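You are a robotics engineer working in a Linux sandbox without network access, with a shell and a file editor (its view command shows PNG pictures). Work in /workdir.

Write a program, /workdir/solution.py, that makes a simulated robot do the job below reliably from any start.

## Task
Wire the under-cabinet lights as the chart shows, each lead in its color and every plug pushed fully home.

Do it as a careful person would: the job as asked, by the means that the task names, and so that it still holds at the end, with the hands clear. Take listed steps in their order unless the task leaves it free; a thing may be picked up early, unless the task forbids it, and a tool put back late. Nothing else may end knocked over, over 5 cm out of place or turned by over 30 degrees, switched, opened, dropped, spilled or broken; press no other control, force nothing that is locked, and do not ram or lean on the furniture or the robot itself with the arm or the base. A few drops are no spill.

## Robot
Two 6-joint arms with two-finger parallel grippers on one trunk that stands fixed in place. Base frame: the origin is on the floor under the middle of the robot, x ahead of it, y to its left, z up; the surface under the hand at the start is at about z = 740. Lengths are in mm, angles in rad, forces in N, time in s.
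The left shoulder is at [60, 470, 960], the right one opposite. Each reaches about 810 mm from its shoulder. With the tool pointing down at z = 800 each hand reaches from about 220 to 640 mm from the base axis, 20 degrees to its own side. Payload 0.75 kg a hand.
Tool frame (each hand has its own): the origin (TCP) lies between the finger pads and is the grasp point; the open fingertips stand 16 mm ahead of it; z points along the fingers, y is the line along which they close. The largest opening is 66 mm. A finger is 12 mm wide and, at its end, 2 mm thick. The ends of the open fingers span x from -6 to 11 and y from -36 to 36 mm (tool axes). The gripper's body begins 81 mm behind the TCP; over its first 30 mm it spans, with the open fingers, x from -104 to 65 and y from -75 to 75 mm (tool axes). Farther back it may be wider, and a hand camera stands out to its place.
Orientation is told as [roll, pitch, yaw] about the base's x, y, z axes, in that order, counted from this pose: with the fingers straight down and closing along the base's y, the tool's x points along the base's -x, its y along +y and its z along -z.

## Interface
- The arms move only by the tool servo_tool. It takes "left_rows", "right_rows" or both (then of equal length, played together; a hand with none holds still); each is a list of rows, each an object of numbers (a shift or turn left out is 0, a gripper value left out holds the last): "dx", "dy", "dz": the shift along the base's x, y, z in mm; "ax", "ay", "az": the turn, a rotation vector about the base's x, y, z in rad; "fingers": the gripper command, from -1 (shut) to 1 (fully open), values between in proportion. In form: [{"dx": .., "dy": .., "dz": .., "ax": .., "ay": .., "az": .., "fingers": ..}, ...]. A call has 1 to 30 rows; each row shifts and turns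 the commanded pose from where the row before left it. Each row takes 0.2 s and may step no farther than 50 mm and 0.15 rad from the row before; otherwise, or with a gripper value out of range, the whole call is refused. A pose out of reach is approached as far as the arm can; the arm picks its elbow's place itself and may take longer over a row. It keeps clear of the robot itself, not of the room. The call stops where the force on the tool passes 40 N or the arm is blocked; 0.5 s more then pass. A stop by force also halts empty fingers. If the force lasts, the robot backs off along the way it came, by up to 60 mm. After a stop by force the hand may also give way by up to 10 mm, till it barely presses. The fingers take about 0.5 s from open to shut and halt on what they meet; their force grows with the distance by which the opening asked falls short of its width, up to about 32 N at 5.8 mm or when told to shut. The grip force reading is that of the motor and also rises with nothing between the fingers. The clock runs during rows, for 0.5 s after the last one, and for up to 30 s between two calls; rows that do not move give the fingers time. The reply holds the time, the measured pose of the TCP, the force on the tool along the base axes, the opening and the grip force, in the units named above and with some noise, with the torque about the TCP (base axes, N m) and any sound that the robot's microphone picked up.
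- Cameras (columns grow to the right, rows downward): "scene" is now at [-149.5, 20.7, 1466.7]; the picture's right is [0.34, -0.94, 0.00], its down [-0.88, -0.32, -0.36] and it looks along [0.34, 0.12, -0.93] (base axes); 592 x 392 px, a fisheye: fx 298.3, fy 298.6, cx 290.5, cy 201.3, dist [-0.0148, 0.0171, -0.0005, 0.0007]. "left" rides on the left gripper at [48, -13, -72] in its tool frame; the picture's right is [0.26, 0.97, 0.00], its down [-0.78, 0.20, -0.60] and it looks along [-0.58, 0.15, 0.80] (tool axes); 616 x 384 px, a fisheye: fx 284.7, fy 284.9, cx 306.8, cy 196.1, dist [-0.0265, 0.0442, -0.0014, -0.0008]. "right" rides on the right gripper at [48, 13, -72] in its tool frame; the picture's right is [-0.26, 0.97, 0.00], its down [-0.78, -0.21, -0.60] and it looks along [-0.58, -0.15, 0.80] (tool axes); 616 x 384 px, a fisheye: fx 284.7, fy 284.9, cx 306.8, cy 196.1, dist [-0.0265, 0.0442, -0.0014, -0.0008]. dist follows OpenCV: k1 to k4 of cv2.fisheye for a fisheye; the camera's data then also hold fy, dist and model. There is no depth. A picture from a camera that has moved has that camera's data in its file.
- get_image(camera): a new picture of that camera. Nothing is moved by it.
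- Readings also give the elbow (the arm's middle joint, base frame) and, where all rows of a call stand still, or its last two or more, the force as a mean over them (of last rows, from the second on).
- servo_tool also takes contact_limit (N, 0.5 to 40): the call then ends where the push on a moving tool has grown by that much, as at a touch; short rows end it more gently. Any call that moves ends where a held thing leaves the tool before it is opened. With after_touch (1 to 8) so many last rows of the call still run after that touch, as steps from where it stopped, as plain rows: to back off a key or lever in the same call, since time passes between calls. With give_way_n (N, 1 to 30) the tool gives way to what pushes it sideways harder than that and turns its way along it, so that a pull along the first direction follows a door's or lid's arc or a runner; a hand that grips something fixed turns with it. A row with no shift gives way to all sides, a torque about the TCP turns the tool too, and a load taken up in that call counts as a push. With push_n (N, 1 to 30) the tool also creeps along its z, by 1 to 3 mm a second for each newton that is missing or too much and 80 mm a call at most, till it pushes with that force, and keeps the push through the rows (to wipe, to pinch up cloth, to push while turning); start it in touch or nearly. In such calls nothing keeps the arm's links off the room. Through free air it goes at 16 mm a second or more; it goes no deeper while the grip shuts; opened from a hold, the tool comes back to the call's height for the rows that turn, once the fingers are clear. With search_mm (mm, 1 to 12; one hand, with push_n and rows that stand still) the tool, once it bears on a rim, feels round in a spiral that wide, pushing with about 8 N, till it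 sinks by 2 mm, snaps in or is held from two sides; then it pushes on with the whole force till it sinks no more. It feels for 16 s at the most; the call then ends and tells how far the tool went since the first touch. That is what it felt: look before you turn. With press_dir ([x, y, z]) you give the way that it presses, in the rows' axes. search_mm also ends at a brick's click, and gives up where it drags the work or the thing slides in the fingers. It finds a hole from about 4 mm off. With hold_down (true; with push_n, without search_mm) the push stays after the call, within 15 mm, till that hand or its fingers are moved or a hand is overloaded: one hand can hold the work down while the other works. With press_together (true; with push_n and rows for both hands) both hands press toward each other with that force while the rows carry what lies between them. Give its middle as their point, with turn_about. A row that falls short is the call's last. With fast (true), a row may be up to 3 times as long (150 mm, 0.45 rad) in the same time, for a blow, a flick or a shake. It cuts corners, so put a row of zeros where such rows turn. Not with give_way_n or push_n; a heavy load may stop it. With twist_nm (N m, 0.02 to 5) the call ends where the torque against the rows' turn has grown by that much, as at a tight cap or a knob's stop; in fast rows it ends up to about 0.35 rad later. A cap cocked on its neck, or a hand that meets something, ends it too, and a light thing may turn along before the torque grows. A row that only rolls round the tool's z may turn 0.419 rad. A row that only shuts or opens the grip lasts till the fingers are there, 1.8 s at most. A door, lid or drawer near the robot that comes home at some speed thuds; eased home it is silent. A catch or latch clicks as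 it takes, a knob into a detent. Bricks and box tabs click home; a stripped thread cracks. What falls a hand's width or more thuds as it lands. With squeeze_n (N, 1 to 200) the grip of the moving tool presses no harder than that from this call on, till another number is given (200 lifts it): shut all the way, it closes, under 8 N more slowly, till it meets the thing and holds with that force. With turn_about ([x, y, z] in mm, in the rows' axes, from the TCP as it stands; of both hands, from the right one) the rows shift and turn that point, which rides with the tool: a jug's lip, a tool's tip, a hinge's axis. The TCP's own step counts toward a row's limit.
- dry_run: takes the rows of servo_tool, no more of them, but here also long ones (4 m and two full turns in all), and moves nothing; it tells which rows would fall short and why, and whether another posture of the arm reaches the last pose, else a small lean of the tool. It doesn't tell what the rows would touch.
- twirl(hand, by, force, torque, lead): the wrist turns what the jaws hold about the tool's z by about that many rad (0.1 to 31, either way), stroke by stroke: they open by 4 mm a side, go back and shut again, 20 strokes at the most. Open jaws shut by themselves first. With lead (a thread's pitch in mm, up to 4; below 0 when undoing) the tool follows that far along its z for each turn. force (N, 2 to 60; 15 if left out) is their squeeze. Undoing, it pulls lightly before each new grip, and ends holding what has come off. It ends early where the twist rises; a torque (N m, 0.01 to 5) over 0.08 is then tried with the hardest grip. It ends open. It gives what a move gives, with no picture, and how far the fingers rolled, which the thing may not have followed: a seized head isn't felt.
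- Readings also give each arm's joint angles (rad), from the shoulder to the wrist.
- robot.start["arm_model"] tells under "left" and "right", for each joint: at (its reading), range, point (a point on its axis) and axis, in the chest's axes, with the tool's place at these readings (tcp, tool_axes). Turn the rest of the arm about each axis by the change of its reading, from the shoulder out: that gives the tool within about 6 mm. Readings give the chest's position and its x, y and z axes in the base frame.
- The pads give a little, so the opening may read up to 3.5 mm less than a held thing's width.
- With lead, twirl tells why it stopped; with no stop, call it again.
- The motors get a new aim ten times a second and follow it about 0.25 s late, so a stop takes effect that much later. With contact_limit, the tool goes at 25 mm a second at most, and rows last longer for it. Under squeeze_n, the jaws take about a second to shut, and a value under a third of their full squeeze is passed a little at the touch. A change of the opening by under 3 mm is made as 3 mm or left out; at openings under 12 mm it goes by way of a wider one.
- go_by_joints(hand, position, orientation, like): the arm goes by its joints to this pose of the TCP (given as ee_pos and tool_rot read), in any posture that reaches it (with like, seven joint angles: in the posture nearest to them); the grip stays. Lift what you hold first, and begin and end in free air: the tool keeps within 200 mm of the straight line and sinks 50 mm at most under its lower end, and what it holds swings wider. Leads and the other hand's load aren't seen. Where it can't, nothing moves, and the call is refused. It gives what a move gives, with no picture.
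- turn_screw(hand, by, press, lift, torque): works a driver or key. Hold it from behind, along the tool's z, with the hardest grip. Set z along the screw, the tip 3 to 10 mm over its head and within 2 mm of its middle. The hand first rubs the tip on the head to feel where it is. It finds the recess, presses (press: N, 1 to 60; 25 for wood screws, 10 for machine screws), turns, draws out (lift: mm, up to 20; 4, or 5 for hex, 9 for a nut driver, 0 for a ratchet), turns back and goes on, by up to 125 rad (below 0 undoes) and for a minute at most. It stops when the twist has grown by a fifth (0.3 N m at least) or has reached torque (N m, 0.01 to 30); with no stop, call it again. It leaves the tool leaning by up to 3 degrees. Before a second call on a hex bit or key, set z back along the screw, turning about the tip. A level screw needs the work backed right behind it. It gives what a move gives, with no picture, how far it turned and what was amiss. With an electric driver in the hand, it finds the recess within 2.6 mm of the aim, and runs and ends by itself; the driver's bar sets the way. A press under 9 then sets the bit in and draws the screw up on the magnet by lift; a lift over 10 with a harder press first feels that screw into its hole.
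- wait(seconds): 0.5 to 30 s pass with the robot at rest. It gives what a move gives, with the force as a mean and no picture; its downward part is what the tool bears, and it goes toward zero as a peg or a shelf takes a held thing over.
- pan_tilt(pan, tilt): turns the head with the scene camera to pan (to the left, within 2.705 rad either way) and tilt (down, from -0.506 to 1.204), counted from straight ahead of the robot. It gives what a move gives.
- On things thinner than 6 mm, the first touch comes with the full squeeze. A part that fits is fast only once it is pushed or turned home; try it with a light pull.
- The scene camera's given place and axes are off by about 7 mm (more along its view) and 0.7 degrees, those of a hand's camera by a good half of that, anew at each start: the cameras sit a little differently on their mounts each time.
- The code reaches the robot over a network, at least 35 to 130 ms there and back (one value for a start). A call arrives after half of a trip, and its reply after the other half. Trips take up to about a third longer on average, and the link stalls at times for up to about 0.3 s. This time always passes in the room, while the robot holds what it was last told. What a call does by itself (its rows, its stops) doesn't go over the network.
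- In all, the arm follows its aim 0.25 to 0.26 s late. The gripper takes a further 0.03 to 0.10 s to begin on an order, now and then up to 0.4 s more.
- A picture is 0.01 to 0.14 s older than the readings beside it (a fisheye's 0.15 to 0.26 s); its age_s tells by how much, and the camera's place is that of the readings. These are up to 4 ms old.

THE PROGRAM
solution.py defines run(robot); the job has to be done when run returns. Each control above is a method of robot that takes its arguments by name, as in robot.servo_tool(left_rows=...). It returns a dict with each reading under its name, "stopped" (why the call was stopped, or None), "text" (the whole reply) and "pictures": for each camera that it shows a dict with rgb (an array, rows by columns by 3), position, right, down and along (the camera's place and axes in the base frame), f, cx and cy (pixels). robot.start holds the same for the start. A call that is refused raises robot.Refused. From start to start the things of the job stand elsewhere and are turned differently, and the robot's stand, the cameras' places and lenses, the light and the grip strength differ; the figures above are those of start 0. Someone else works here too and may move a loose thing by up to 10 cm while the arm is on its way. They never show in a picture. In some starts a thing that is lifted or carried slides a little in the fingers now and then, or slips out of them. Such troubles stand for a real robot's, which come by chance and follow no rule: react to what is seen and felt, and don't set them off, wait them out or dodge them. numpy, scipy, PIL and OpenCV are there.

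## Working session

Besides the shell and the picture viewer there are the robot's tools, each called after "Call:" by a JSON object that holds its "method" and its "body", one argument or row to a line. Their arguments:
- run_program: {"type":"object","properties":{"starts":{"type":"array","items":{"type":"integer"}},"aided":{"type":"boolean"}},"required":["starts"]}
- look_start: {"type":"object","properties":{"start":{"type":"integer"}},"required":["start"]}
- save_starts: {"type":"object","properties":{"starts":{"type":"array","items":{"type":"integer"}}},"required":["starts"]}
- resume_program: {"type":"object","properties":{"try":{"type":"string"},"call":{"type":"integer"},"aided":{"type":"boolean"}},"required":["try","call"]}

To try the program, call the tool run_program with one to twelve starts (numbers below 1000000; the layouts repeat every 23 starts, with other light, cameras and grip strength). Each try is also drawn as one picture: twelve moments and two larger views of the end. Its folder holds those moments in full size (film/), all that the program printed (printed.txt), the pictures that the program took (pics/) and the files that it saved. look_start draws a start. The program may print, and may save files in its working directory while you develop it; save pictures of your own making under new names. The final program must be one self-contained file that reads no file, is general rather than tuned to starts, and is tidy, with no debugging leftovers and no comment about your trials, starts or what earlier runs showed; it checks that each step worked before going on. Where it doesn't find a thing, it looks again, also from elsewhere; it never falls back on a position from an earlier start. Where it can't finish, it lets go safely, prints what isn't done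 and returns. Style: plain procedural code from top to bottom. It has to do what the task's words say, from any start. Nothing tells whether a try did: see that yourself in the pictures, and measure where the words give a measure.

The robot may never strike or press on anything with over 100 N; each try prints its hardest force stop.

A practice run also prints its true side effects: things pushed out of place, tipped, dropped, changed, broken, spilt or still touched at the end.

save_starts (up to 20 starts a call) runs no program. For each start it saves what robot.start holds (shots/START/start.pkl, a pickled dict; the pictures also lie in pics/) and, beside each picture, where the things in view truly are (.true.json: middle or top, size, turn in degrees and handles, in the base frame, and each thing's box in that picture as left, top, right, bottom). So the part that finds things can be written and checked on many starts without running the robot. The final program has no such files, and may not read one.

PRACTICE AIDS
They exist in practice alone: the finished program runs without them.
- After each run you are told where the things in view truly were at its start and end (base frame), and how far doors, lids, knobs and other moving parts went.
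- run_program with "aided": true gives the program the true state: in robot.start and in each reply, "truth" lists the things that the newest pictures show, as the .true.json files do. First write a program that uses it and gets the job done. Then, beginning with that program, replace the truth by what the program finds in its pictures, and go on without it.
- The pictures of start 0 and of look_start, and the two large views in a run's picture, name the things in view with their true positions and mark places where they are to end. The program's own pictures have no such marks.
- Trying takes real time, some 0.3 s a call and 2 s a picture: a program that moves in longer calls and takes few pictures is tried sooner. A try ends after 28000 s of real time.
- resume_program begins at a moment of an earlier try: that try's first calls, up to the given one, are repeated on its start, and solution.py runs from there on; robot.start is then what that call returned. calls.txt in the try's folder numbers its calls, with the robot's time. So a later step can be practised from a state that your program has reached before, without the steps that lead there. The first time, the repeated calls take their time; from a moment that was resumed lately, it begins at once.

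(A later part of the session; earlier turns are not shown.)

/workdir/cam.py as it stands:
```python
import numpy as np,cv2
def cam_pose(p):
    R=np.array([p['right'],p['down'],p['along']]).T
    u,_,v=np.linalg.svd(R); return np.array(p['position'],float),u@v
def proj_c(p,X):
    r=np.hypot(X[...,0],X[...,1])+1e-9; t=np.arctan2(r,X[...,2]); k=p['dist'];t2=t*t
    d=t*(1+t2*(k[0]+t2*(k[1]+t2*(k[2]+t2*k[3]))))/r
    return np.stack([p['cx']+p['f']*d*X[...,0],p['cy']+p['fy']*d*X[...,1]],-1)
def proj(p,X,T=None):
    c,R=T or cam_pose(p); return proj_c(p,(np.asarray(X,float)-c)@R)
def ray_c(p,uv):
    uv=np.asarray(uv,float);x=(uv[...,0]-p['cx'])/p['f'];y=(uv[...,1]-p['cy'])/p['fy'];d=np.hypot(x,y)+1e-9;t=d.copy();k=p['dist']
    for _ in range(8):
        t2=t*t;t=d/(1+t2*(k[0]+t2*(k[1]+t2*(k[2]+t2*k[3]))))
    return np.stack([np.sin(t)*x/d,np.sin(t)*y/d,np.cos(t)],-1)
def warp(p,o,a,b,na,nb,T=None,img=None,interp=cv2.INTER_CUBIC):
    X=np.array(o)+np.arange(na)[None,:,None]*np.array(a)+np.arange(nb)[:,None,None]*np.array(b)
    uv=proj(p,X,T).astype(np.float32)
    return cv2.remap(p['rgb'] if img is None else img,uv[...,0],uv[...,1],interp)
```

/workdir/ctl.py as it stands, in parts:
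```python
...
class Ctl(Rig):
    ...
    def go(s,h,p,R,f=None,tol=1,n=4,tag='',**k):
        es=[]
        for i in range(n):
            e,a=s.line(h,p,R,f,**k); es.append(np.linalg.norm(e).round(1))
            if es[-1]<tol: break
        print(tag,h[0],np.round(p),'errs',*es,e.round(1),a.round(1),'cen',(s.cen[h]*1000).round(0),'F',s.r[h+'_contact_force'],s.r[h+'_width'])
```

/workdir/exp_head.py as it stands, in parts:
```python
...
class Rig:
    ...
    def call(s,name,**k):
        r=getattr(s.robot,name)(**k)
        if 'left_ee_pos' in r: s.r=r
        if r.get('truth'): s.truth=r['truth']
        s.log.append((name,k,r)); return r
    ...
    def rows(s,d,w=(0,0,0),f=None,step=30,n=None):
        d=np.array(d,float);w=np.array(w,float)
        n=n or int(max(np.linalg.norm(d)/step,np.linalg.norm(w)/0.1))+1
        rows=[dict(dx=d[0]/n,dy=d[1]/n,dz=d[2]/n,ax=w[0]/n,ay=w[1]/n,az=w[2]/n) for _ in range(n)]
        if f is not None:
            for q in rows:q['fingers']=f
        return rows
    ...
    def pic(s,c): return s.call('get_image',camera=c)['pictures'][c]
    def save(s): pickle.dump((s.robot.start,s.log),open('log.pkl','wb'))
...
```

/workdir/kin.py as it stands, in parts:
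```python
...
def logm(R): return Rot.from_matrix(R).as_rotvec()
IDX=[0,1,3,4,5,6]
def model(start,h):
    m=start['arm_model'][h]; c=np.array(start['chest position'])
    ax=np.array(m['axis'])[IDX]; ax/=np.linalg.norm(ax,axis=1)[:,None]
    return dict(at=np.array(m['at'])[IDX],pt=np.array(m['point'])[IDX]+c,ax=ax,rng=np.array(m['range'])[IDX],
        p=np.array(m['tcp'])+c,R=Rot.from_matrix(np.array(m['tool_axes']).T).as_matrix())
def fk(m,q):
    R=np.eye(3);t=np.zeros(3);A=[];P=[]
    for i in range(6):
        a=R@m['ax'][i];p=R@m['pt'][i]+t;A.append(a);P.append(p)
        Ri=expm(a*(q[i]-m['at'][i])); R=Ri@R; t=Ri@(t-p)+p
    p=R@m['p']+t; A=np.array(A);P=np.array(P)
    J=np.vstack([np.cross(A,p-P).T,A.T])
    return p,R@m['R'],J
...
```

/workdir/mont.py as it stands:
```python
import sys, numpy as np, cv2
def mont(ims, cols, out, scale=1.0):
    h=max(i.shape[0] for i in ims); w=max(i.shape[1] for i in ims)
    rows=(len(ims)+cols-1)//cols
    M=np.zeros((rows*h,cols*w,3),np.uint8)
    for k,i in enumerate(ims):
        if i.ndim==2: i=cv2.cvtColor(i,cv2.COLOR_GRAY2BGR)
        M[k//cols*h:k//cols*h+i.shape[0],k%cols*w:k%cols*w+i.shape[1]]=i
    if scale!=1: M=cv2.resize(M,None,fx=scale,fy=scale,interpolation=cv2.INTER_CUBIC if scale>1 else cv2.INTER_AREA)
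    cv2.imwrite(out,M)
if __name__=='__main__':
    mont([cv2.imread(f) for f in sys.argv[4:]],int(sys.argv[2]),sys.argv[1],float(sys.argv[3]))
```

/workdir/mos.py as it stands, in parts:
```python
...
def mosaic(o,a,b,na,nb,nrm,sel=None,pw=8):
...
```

View /workdir/v/a.png

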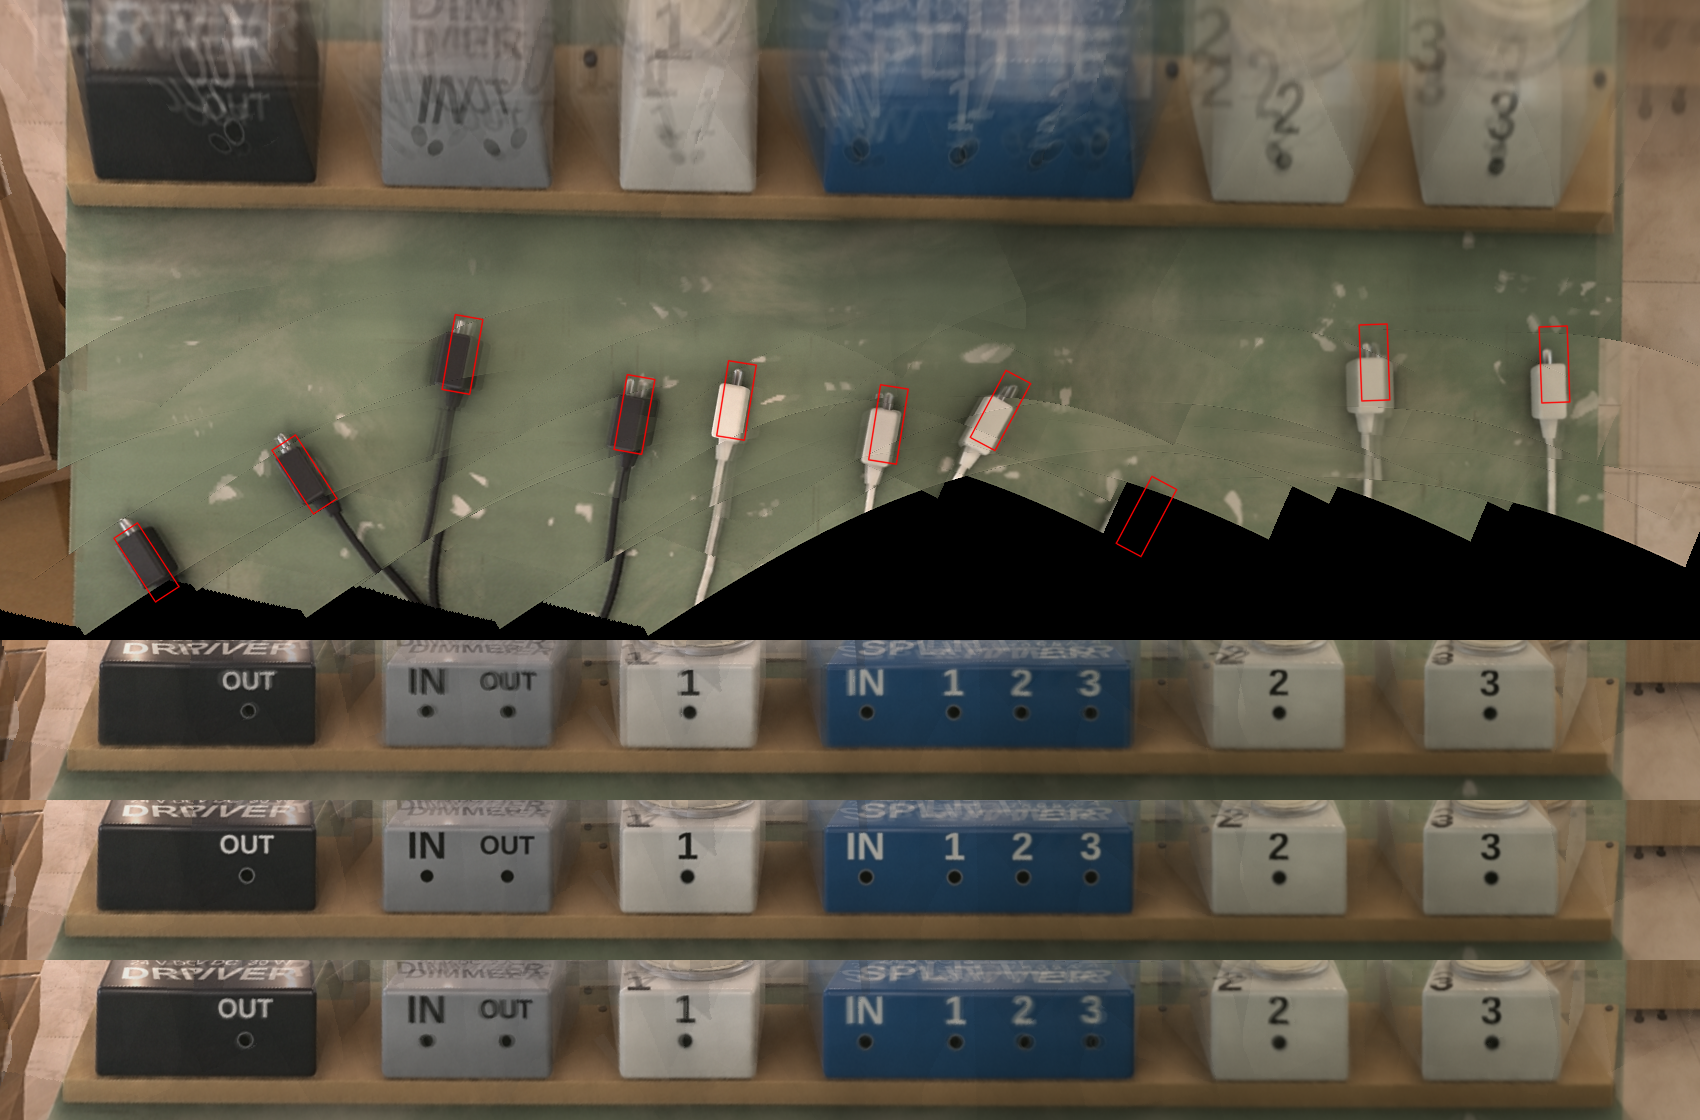

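```bash
cd /workdir; cat > mos2.py <<'E'
from mos import *
import mos
# refine face plane + socket centres by triangulating dark discs
from scipy.optimize import least_squares
ys=460-np.array([247,427,507,687,866,954,1022,1090,1279,1491])/2
H=[]
for y in ys:
    X=np.array([483+.016*y,y,771.5]);obs=[]
    for p in P:
        d=np.linalg.norm(X-p['T'][0]); v=(X-p['T'][0])/d
        if d>220 or v[0]<.55: continue
        o=X+[0,6,6]
        if warp(p,o,[0,-.1,0],[0,0,-.1],121,121,p['T'],img=p['mask'],interp=cv2.INTER_NEAREST).min()==0: continue
        w=warp(p,o,[0,-.1,0],[0,0,-.1],121,121,p['T']).astype(np.float32).sum(2)
        # centre of symmetry
        t=np.ascontiguousarray(w[::-1,::-1][15:-15,15:-15]);c=cv2.matchTemplate(w,t,cv2.TM_CCOEFF_NORMED);_,mx,_,l=cv2.minMaxLoc(c)
        if mx<.9: continue
        Y=X+[0,-(l[0]-15)*.05,-(l[1]-15)*.05]
        obs.append((p,proj(p,Y,p['T'])))
    r=least_squares(lambda x:np.concatenate([proj(p,x,p['T'])-u for p,u in obs]),X,loss='soft_l1',f_scale=.3)
    H.append(r.x);print(r.x.round(2),len(obs),np.abs(r.fun).mean().round(2))
H=np.array(H);print(np.diff(H[:,1]).round(2))
kx=np.polyfit(H[:,1],H[:,0],1);kz=np.polyfit(H[:,1],H[:,2],1);print(kx,kz,(H[:,0]-np.polyval(kx,H[:,1])).round(2))
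ey=np.array([kx[0],1,kz[0]]);ey/=np.linalg.norm(ey);ex=np.cross(ey,[0,0,1]);ex/=np.linalg.norm(ex);ez=np.cross(ex,ey)
O=np.array([np.polyval(kx,H[5,1]),H[5,1],np.polyval(kz,H[5,1])])
pickle.dump((O,np.array([ex,ey,ez]).T),open('frame.pkl','wb'))
im=mosaic(O+450*ey+35*ez,-ey/8,-ez/8,6400,560,[-1,0,0],pw=8)
cv2.imwrite('v/front.png',im)
cv2.imwrite('v/a.png',cv2.resize(np.vstack([im[:,i*2133:i*2133+2133] for i in range(3)]),None,fx=.75,fy=.75,interpolation=cv2.INTER_AREA))
E
python3 mos2.py
```

```text
Traceback (most recent call last):
  File "/workdir/mos2.py", line 20, in <module>
    r=least_squares(lambda x:np.concatenate([proj(p,x,p['T'])-u for p,u in obs]),X,loss='soft_l1',f_scale=.3)
  File "/workdir/mos2.py", line 20, in <lambda>
    r=least_squares(lambda x:np.concatenate([proj(p,x,p['T'])-u for p,u in obs]),X,loss='soft_l1',f_scale=.3)
                             ~~~~~~~~~~~~~~^^^^^^^^^^^^^^^^^^^^^^^^^^^^^^^^^^^^^
ValueError: need at least one array to concatenate
```

View /workdir/v/a.png

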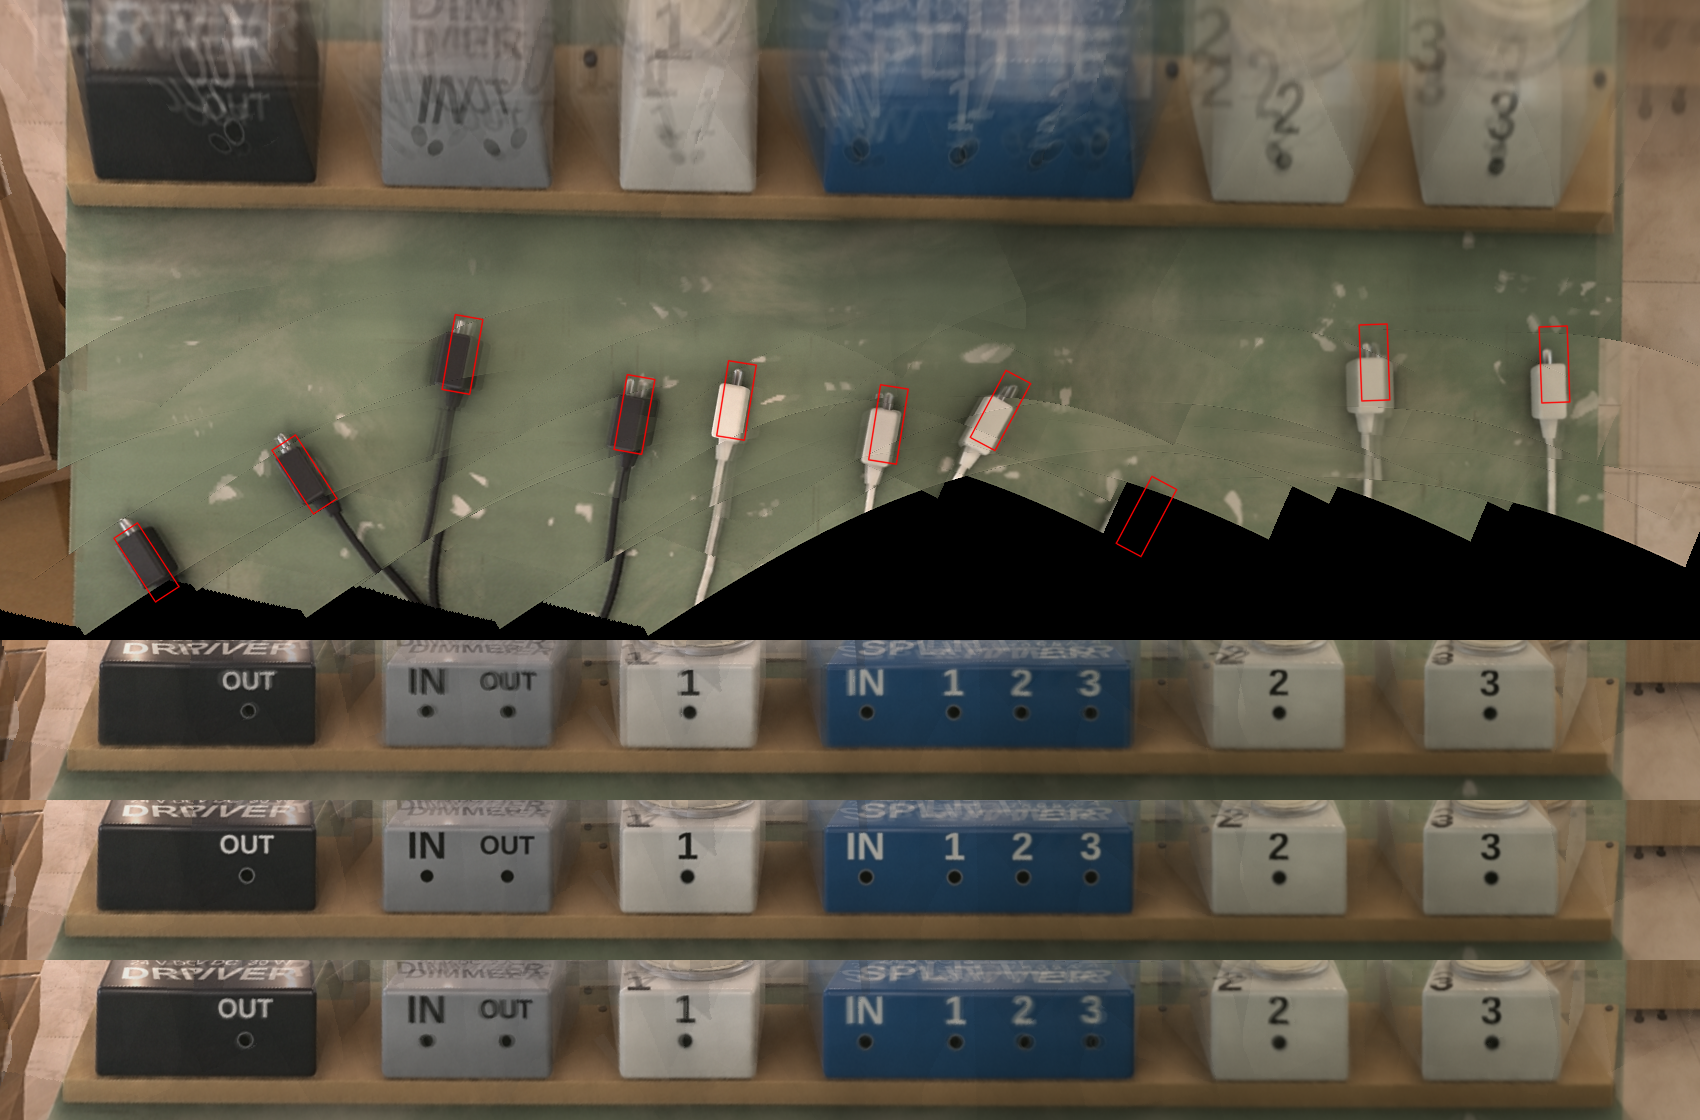

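```bash
cd /workdir; sed -i "s/if mx<.9: continue/if mx<(.9 if y<300 else .5): continue/; s/if warp(p,o,\[0,-.1,0\],\[0,0,-.1\],121,121,p\['T'\],img=p\['mask'\],interp=cv2.INTER_NEAREST).min()==0: continue/if warp(p,o,[0,-.1,0],[0,0,-.1],121,121,p['T'],img=p['mask'],interp=cv2.INTER_NEAREST).min()==0: continue/" mos2.py; python3 mos2.py 2>&1 | tail -15
```

```text
[488.54 336.87 772.12] 4 0.04
[487.09 246.73 772.05] 5 0.02
[486.39 206.66 771.97] 4 0.04
[484.45 116.38 772.15] 5 0.05
[482.95  27.13 772.08] 12 0.05
[482.03 -17.02 772.17] 8 0.04
[481.35 -51.13 772.19] 8 0.05
[480.74 -85.22 772.13] 4 0.05
[ 478.62 -179.45  772.55] 5 0.12
[ 477.39 -285.2   771.92] 4 0.04
[ -90.14  -40.07  -90.28  -89.25  -44.14  -34.11  -34.09  -94.23 -105.75]
[1.86599588e-02 4.82365454e+02] [-2.21925223e-04  7.72138634e+02] [-0.11  0.12  0.17 -0.09  0.07 -0.01 -0.06 -0.04 -0.4   0.35]
```

View /workdir/v/a.png

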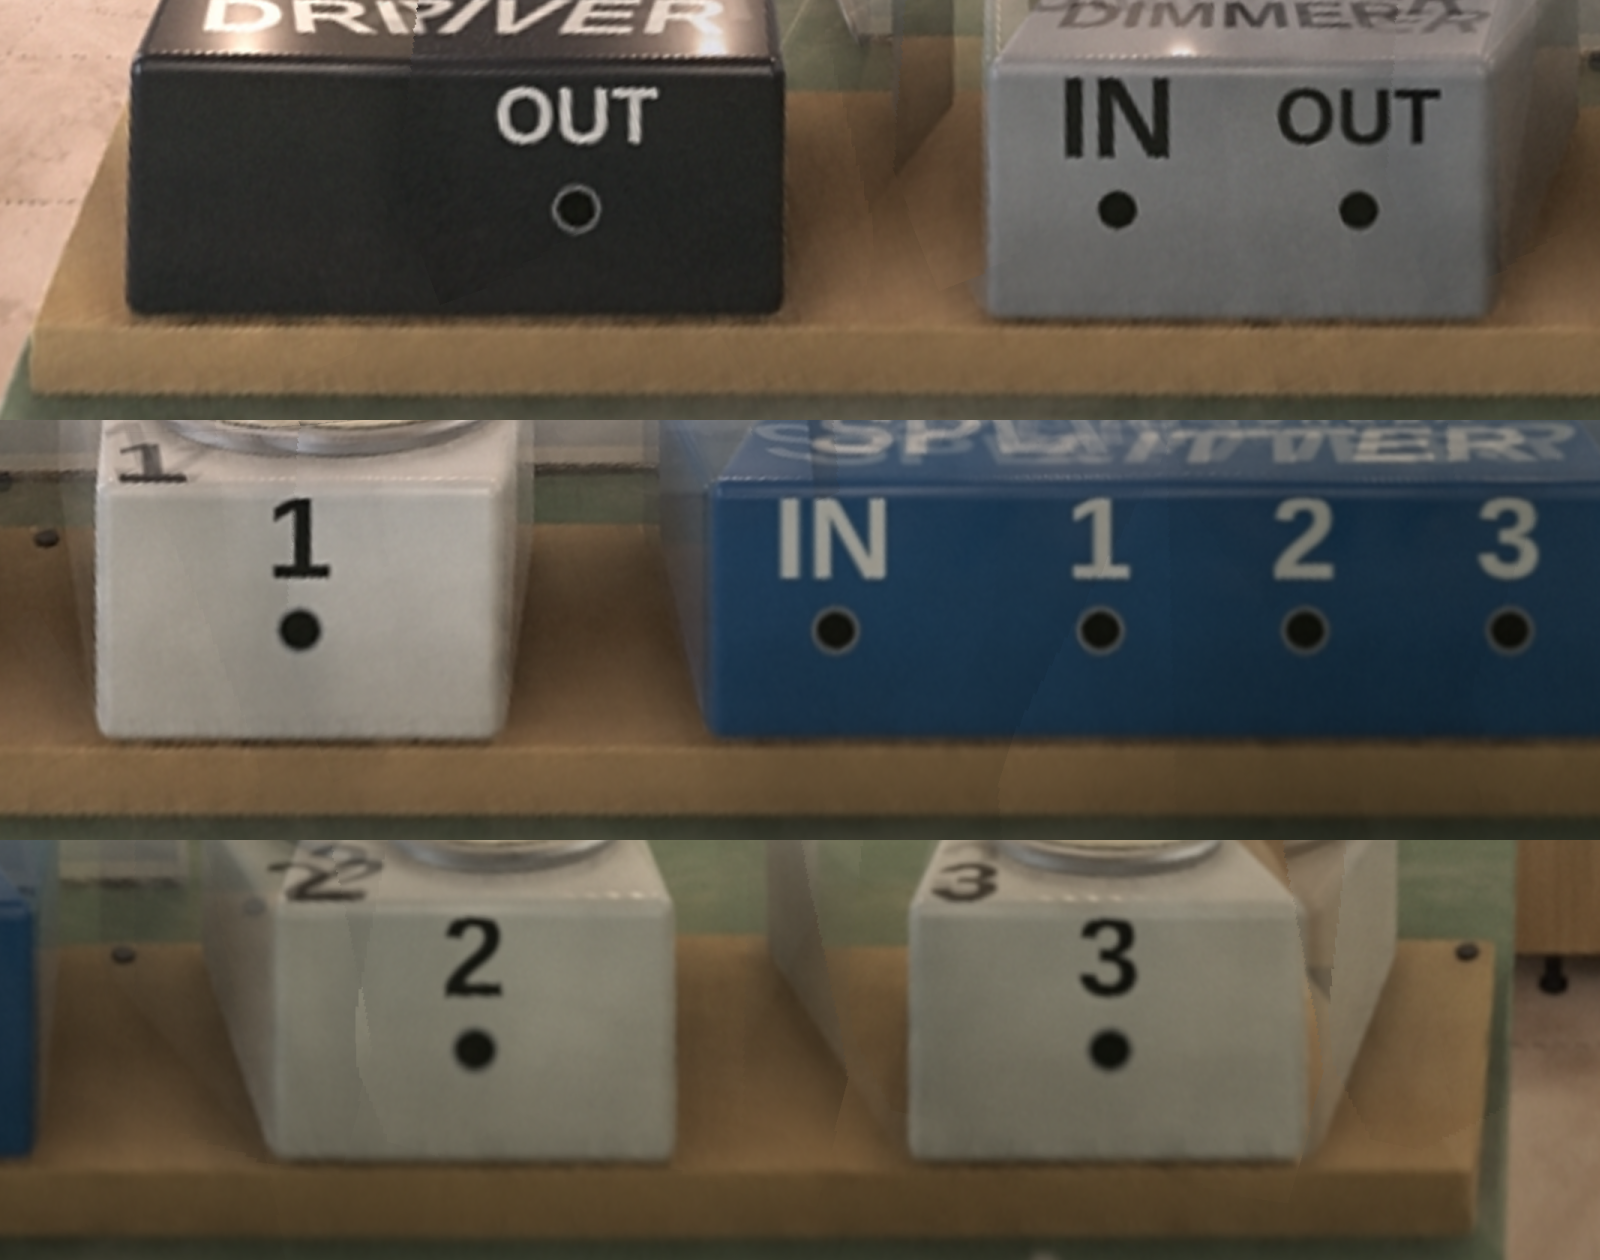

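```bash
cd /workdir; cat > ana4.py <<'E'
import pickle,numpy as np
from cam import *;from kin import *
np.set_printoptions(precision=2,suppress=True,linewidth=170)
P,_=pickle.load(open('ba.pkl','rb'));S=pickle.load(open('shots/0/start.pkl','rb'))
def skew(v):return np.array([[0,-v[2],v[1]],[v[2],0,-v[0]],[-v[1],v[0],0]])
for h in('left','right'):
    m=model(S,h);rows=[];Y=[]
    for p in P:
        if p['h']!=h:continue
        q=np.array(p['q'])[IDX];t,R,J=fk(m,q);c,Rc=cam_pose(p)
        Jc=J.copy();Jc[:3]+=np.cross(J[3:].T,c-t).T
        tool=np.zeros((6,6));tool[:3,:3]=R;tool[3:,3:]=R
        base=np.eye(6);base[:3,3:]=-skew(c-[400,0,800])
        g=-J[2]/500
        rows.append(dict(j=Jc,t=tool,b=base,g=Jc*g))
        Y.append(np.r_[p['T'][0]-c,logm(p['T'][1]@Rc.T)])
    Y=np.array(Y);w=np.array([1,1,1,200,200,200])
    pri=dict(j=[.04]*6,t=[5,5,5,.05,.05,.05],b=[5,5,5,.005,.005,.02],g=[.02]*6)
    for keys in('t','tb','jtb','jtbg'):
        A=np.concatenate([np.hstack([r[k] for k in keys])*w[:,None] for r in rows]);s=np.concatenate([pri[k] for k in keys])
        x=np.linalg.solve(A.T@A+np.diag(1/s**2),A.T@(Y*w).ravel())
        e=((Y*w).ravel()-A@x).reshape(-1,6)/w
        print(h,keys,'rms',e[:,:3].std(0),np.degrees(e[:,3:].std(0)))
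    print((x*np.where(s<1,57.3,1)).reshape(-1,6))
E
python3 ana4.py
```

```text
left t rms [2.08 2.21 1.68] [0.58 0.76 0.85]
left tb rms [0.74 1.6  1.03] [0.66 0.73 0.73]
left jtb rms [0.58 2.11 0.79] [0.37 0.12 0.23]
left jtbg rms [0.54 1.91 0.87] [0.36 0.15 0.24]
[[-0.21 -1.74 -0.07  2.26 -1.5   0.65]
 [-3.77  2.37  4.32 -0.36  0.74 -1.19]
 [-4.31  7.31 -4.79 -0.37  0.14 -0.37]
 [ 0.    0.88  0.06  0.73  0.45  0.  ]]
right t rms [1.91 1.14 2.06] [0.32 0.7  0.54]
right tb rms [0.77 1.57 0.91] [0.38 0.66 0.46]
right jtb rms [0.61 1.32 0.85] [0.21 0.31 0.13]
right jtbg rms [0.58 1.29 0.86] [0.21 0.31 0.13]
[[ 0.31  0.47 -0.43 -2.42  1.55 -1.03]
 [-0.58 -4.28  5.5  -0.02  0.45 -0.27]
 [ 1.36  4.63  4.05  0.07 -0.2  -0.78]
 [ 0.    0.17  0.04  0.96  0.53  0.  ]]
```

```bash
cd /workdir; cat > mos3.py <<'E'
from mos import *
O,B=pickle.load(open('frame.pkl','rb'));ex,ey,ez=B.T;s=1.0025
def patch(y,w=30):
    return mosaic(O+s*((y+w/2)*ey+26*ez),-s*ey/10,-s*ez/10,w*10+1,340,[-1,0,0],pw=10,sel=lambda p:p['h']=='left' or y<-30)
ims=[]
for nm,y,sg in(('OUT',223,-1),('IN',263,-1),('1',133,-1),('2',-34,1),('3',-68,1),('OUT',353,1),('IN',44,1),('1',0,1),('2',-162,-1),('3',-268,-1)):
    im=patch(y);g=cv2.GaussianBlur(im[...,2 if y in(44,0,-34,-68) else 1].astype(np.float32),(0,0),2)*sg
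    roi=g[28:190];lo,hi=np.percentile(roi,40),np.percentile(roi,95)
    m=(g>(lo+hi)/2).astype(np.uint8);m[:28]=0;m[190:]=0
    cs,_=cv2.findContours(m,cv2.RETR_LIST,cv2.CHAIN_APPROX_NONE)
    big=cv2.resize(im,None,fx=1,fy=1)
    out=[]
    for c in cs:
        if cv2.contourArea(c)<300:continue
        a=cv2.approxPolyDP(c,3,True);cv2.polylines(big,[a],True,(0,0,255),1)
        out.append([(round((u-150)/10,1),round(26-v/10,1)) for u,v in a[:,0].tolist()])
    print(nm,y,out if len(ims)<5 else [(np.min(o,0).tolist(),np.max(o,0).tolist()) for o in out]);ims.append(big)
    r=np.hypot(*np.meshgrid(np.arange(301)-150,np.arange(340)-260))/10
    print('   ring',[int(im[(r>a)&(r<a+.3)].mean()) for a in np.arange(2,5.1,.3)])
from mont import mont
mont(ims,5,'v/a.png')
top=mosaic(O+s*(450*ey+80*ex+25*ez),-s*ey/2,-s*ex/2,1600,200,[0,0,1],pw=6)
top2=mosaic(O+s*(450*ey+80*ex-20*ez),-s*ey/2,-s*ex/2,1600,200,[0,0,1],pw=6)
cv2.imwrite('v/a.png',np.vstack([cv2.copyMakeBorder(cv2.imread('v/a.png'),0,0,0,95,0),top,top2]))
E
python3 mos3.py; find / -iname "*Liberation*Bold*" 2>/dev/null | head -3
```

```text
OUT 223 [[(-9.7, 18.9), (-7.7, 18.6), (-6.3, 16.7), (-6.5, 14.0), (-7.5, 12.7), (-8.3, 12.4), (-10.3, 12.7), (-11.5, 14.4), (-11.3, 17.4)], [(6.4, 20.0), (5.9, 19.4), (6.2, 18.8), (8.3, 18.7), (8.8, 18.2), (8.8, 11.5), (9.2, 11.1), (10.3, 11.2), (10.6, 18.1), (11.1, 18.6), (13.2, 18.7), (13.5, 19.6), (13.1, 20.0)], [(-2.7, 20.0), (-2.9, 13.8), (-2.1, 12.0), (0.0, 11.0), (2.1, 11.0), (3.7, 11.7), (5.0, 14.0), (4.8, 19.9), (3.6, 20.1), (3.0, 19.7), (2.7, 13.3), (1.8, 12.6), (0.4, 12.4), (-1.1, 14.0), (-1.2, 19.7)], [(-8.9, 20.3), (-10.9, 19.9), (-12.4, 18.8), (-13.1, 17.5), (-13.4, 15.3), (-12.9, 13.3), (-11.6, 11.7), (-8.2, 11.0), (-6.0, 11.9), (-4.9, 13.2), (-4.5, 16.8), (-5.0, 18.2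), (-6.2, 19.5)]]
   ring [17, 18, 26, 48, 78, 97, 100, 98, 98, 98, 98]
IN 263 [[(-3.2, 21.8), (-3.2, 9.2), (-0.8, 9.0), (-0.9, 17.8), (-0.5, 18.2), (4.8, 9.3), (8.2, 8.8), (8.2, 21.8), (6.1, 21.9), (5.8, 21.5), (5.6, 12.7), (0.4, 21.5), (-1.1, 22.0)], [(-7.3, 22.0), (-8.7, 21.5), (-8.7, 9.4), (-8.4, 9.0), (-6.6, 8.8), (-6.0, 9.4), (-6.0, 21.3)]]
   ring [17, 17, 27, 53, 85, 104, 108, 107, 106, 106, 106]
1 133 [[(1.4, 21.8), (-1.5, 21.7), (-4.3, 20.1), (-4.2, 18.4), (-1.6, 19.8), (-1.0, 19.4), (-1.0, 11.2), (-1.6, 10.7), (-4.2, 10.7), (-4.5, 9.3), (-3.9, 8.7), (3.5, 8.8), (4.7, 9.2), (4.4, 10.7), (2.1, 10.7), (1.6, 11.3)]]
   ring [18, 16, 23, 44, 74, 102, 122, 136, 141, 141, 140]
2 -34 [[(-3.2, 21.5), (-4.6, 19.8), (-4.4, 18.6), (-2.6, 18.4), (-1.2, 19.9), (0.4, 20.1), (1.3, 19.4), (1.5, 18.1), (1.0, 17.1), (-4.1, 12.2), (-5.0, 10.5), (-4.9, 9.0), (4.1, 8.7), (4.6, 10.0), (4.0, 10.9), (-1.2, 11.3), (3.7, 16.4), (4.2, 17.8), (3.8, 20.6), (2.1, 21.8), (-1.2, 22.0)]]
   ring [12, 16, 24, 37, 49, 54, 52, 46, 41, 39, 39]
3 -68 [[(-3.0, 21.6), (-4.6, 19.9), (-4.3, 18.7), (-2.4, 18.6), (-0.7, 20.1), (0.5, 20.0), (1.3, 19.3), (1.2, 17.6), (-1.3, 16.6), (-1.7, 15.3), (-1.2, 14.6), (1.0, 14.1), (1.7, 13.2), (1.7, 12.3), (0.8, 11.2), (-0.8, 11.1), (-2.6, 12.6), (-4.1, 12.7), (-4.9, 12.3), (-4.8, 11.2), (-3.7, 9.7), (-2.1, 8.9), (0.2, 8.6), (2.3, 9.0), (4.0, 10.3), (4.7, 12.2), (4.4, 13.9), (2.6, 15.7), (4.2, 18.0), (4.0, 20.1), (3.0, 21.4), (1.6, 21.9), (-1.8, 22.0)]]
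   ring [12, 16, 25, 38, 49, 54, 52, 47, 42, 40, 40]
OUT 353 [([-11.4, 12.5], [-6.1, 19.0]), ([6.0, 11.2], [13.3, 20.3]), ([-2.7, 11.1], [4.9, 20.3]), ([-13.2, 11.1], [-4.3, 20.5])]
   ring [16, 19, 32, 54, 77, 88, 74, 50, 36, 32, 32]
IN 44 [([-3.3, 8.7], [8.1, 21.9]), ([-9.0, 8.8], [-6.3, 21.9])]
   ring [14, 16, 27, 50, 74, 85, 77, 63, 56, 55, 56]
1 0 [([-4.3, 8.9], [4.5, 21.8])]
   ring [14, 15, 25, 49, 74, 85, 78, 64, 57, 55, 56]
2 -162 [([-4.9, 8.9], [4.3, 22.0])]
   ring [17, 21, 31, 46, 63, 79, 92, 102, 108, 110, 110]
3 -268 [([-5.3, 8.9], [3.9, 21.8])]
   ring [16, 22, 32, 46, 61, 75, 87, 96, 101, 104, 105]
```

View /workdir/v/a.png

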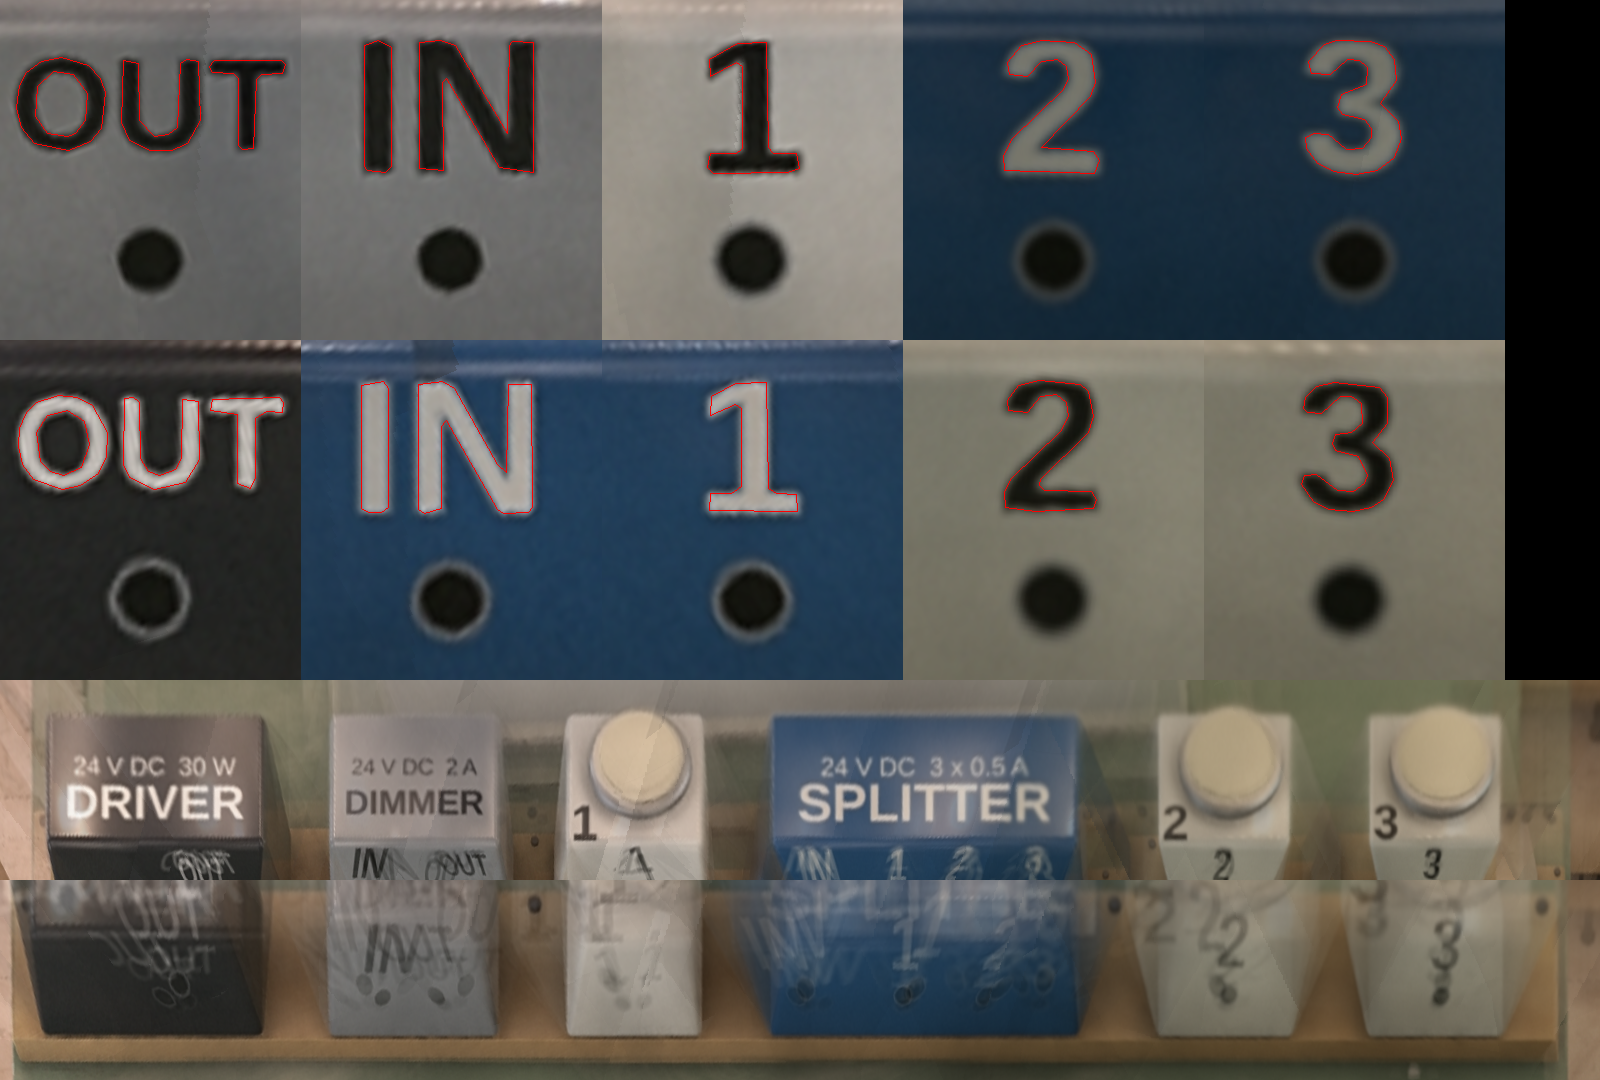

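```bash
cd /workdir; sed -i 's/if not r\[.stopped.\]: s.cen\[h\]+=gain\*(q-s.q(h))\*np.abs(sg)/if not r["stopped"]: s.cen[h]=np.clip(s.cen[h]+gain*(q-s.q(h))*np.abs(sg),-.03,.03)\n        else: s.cmd[h]=list(s.pose(h))/' ctl.py; grep -n "clip" ctl.py
cat > exp4.py <<'E'
def run(robot):
    g=Ctl(robot)
    def still(h,f=None): g.call('servo_tool',**{h+'_rows':[{} if f is None else {'fingers':f}]*(1 if f is None else 3)})
    g.go('right',[260,-380,940],tool(0,0,0),n=1)
    g.go('left',[260,400,940],tool(0,0,0),n=1)
    g.call('pan_tilt',pan=0,tilt=0.85); g.pic('scene')
    for h,sg in(('left',1),('right',-1)):
        for y in (380,220,60):
            g.go(h,[260,y*sg+20,930],tool(0,0,0),n=1); still(h); g.pic(h)
        if h=='right':
            g.go(h,[400,0,920],tool(0,15,35),n=1); still(h); g.pic(h)
        g.go(h,[300,200*sg,830],tool(0,0,0),n=1)
        for f in (1,-.55):
            still(h,f); g.pic(h)
        g.go(h,[260,380*sg,940],tool(0,0,0),n=1,f=1)
    g.save()
    print('\n'*3000)
E
cat kin.py exp_head.py ctl.py exp4.py > solution.py
```

```text
29:        if not r["stopped"]: s.cen[h]=np.clip(s.cen[h]+gain*(q-s.q(h))*np.abs(sg),-.03,.03)
```

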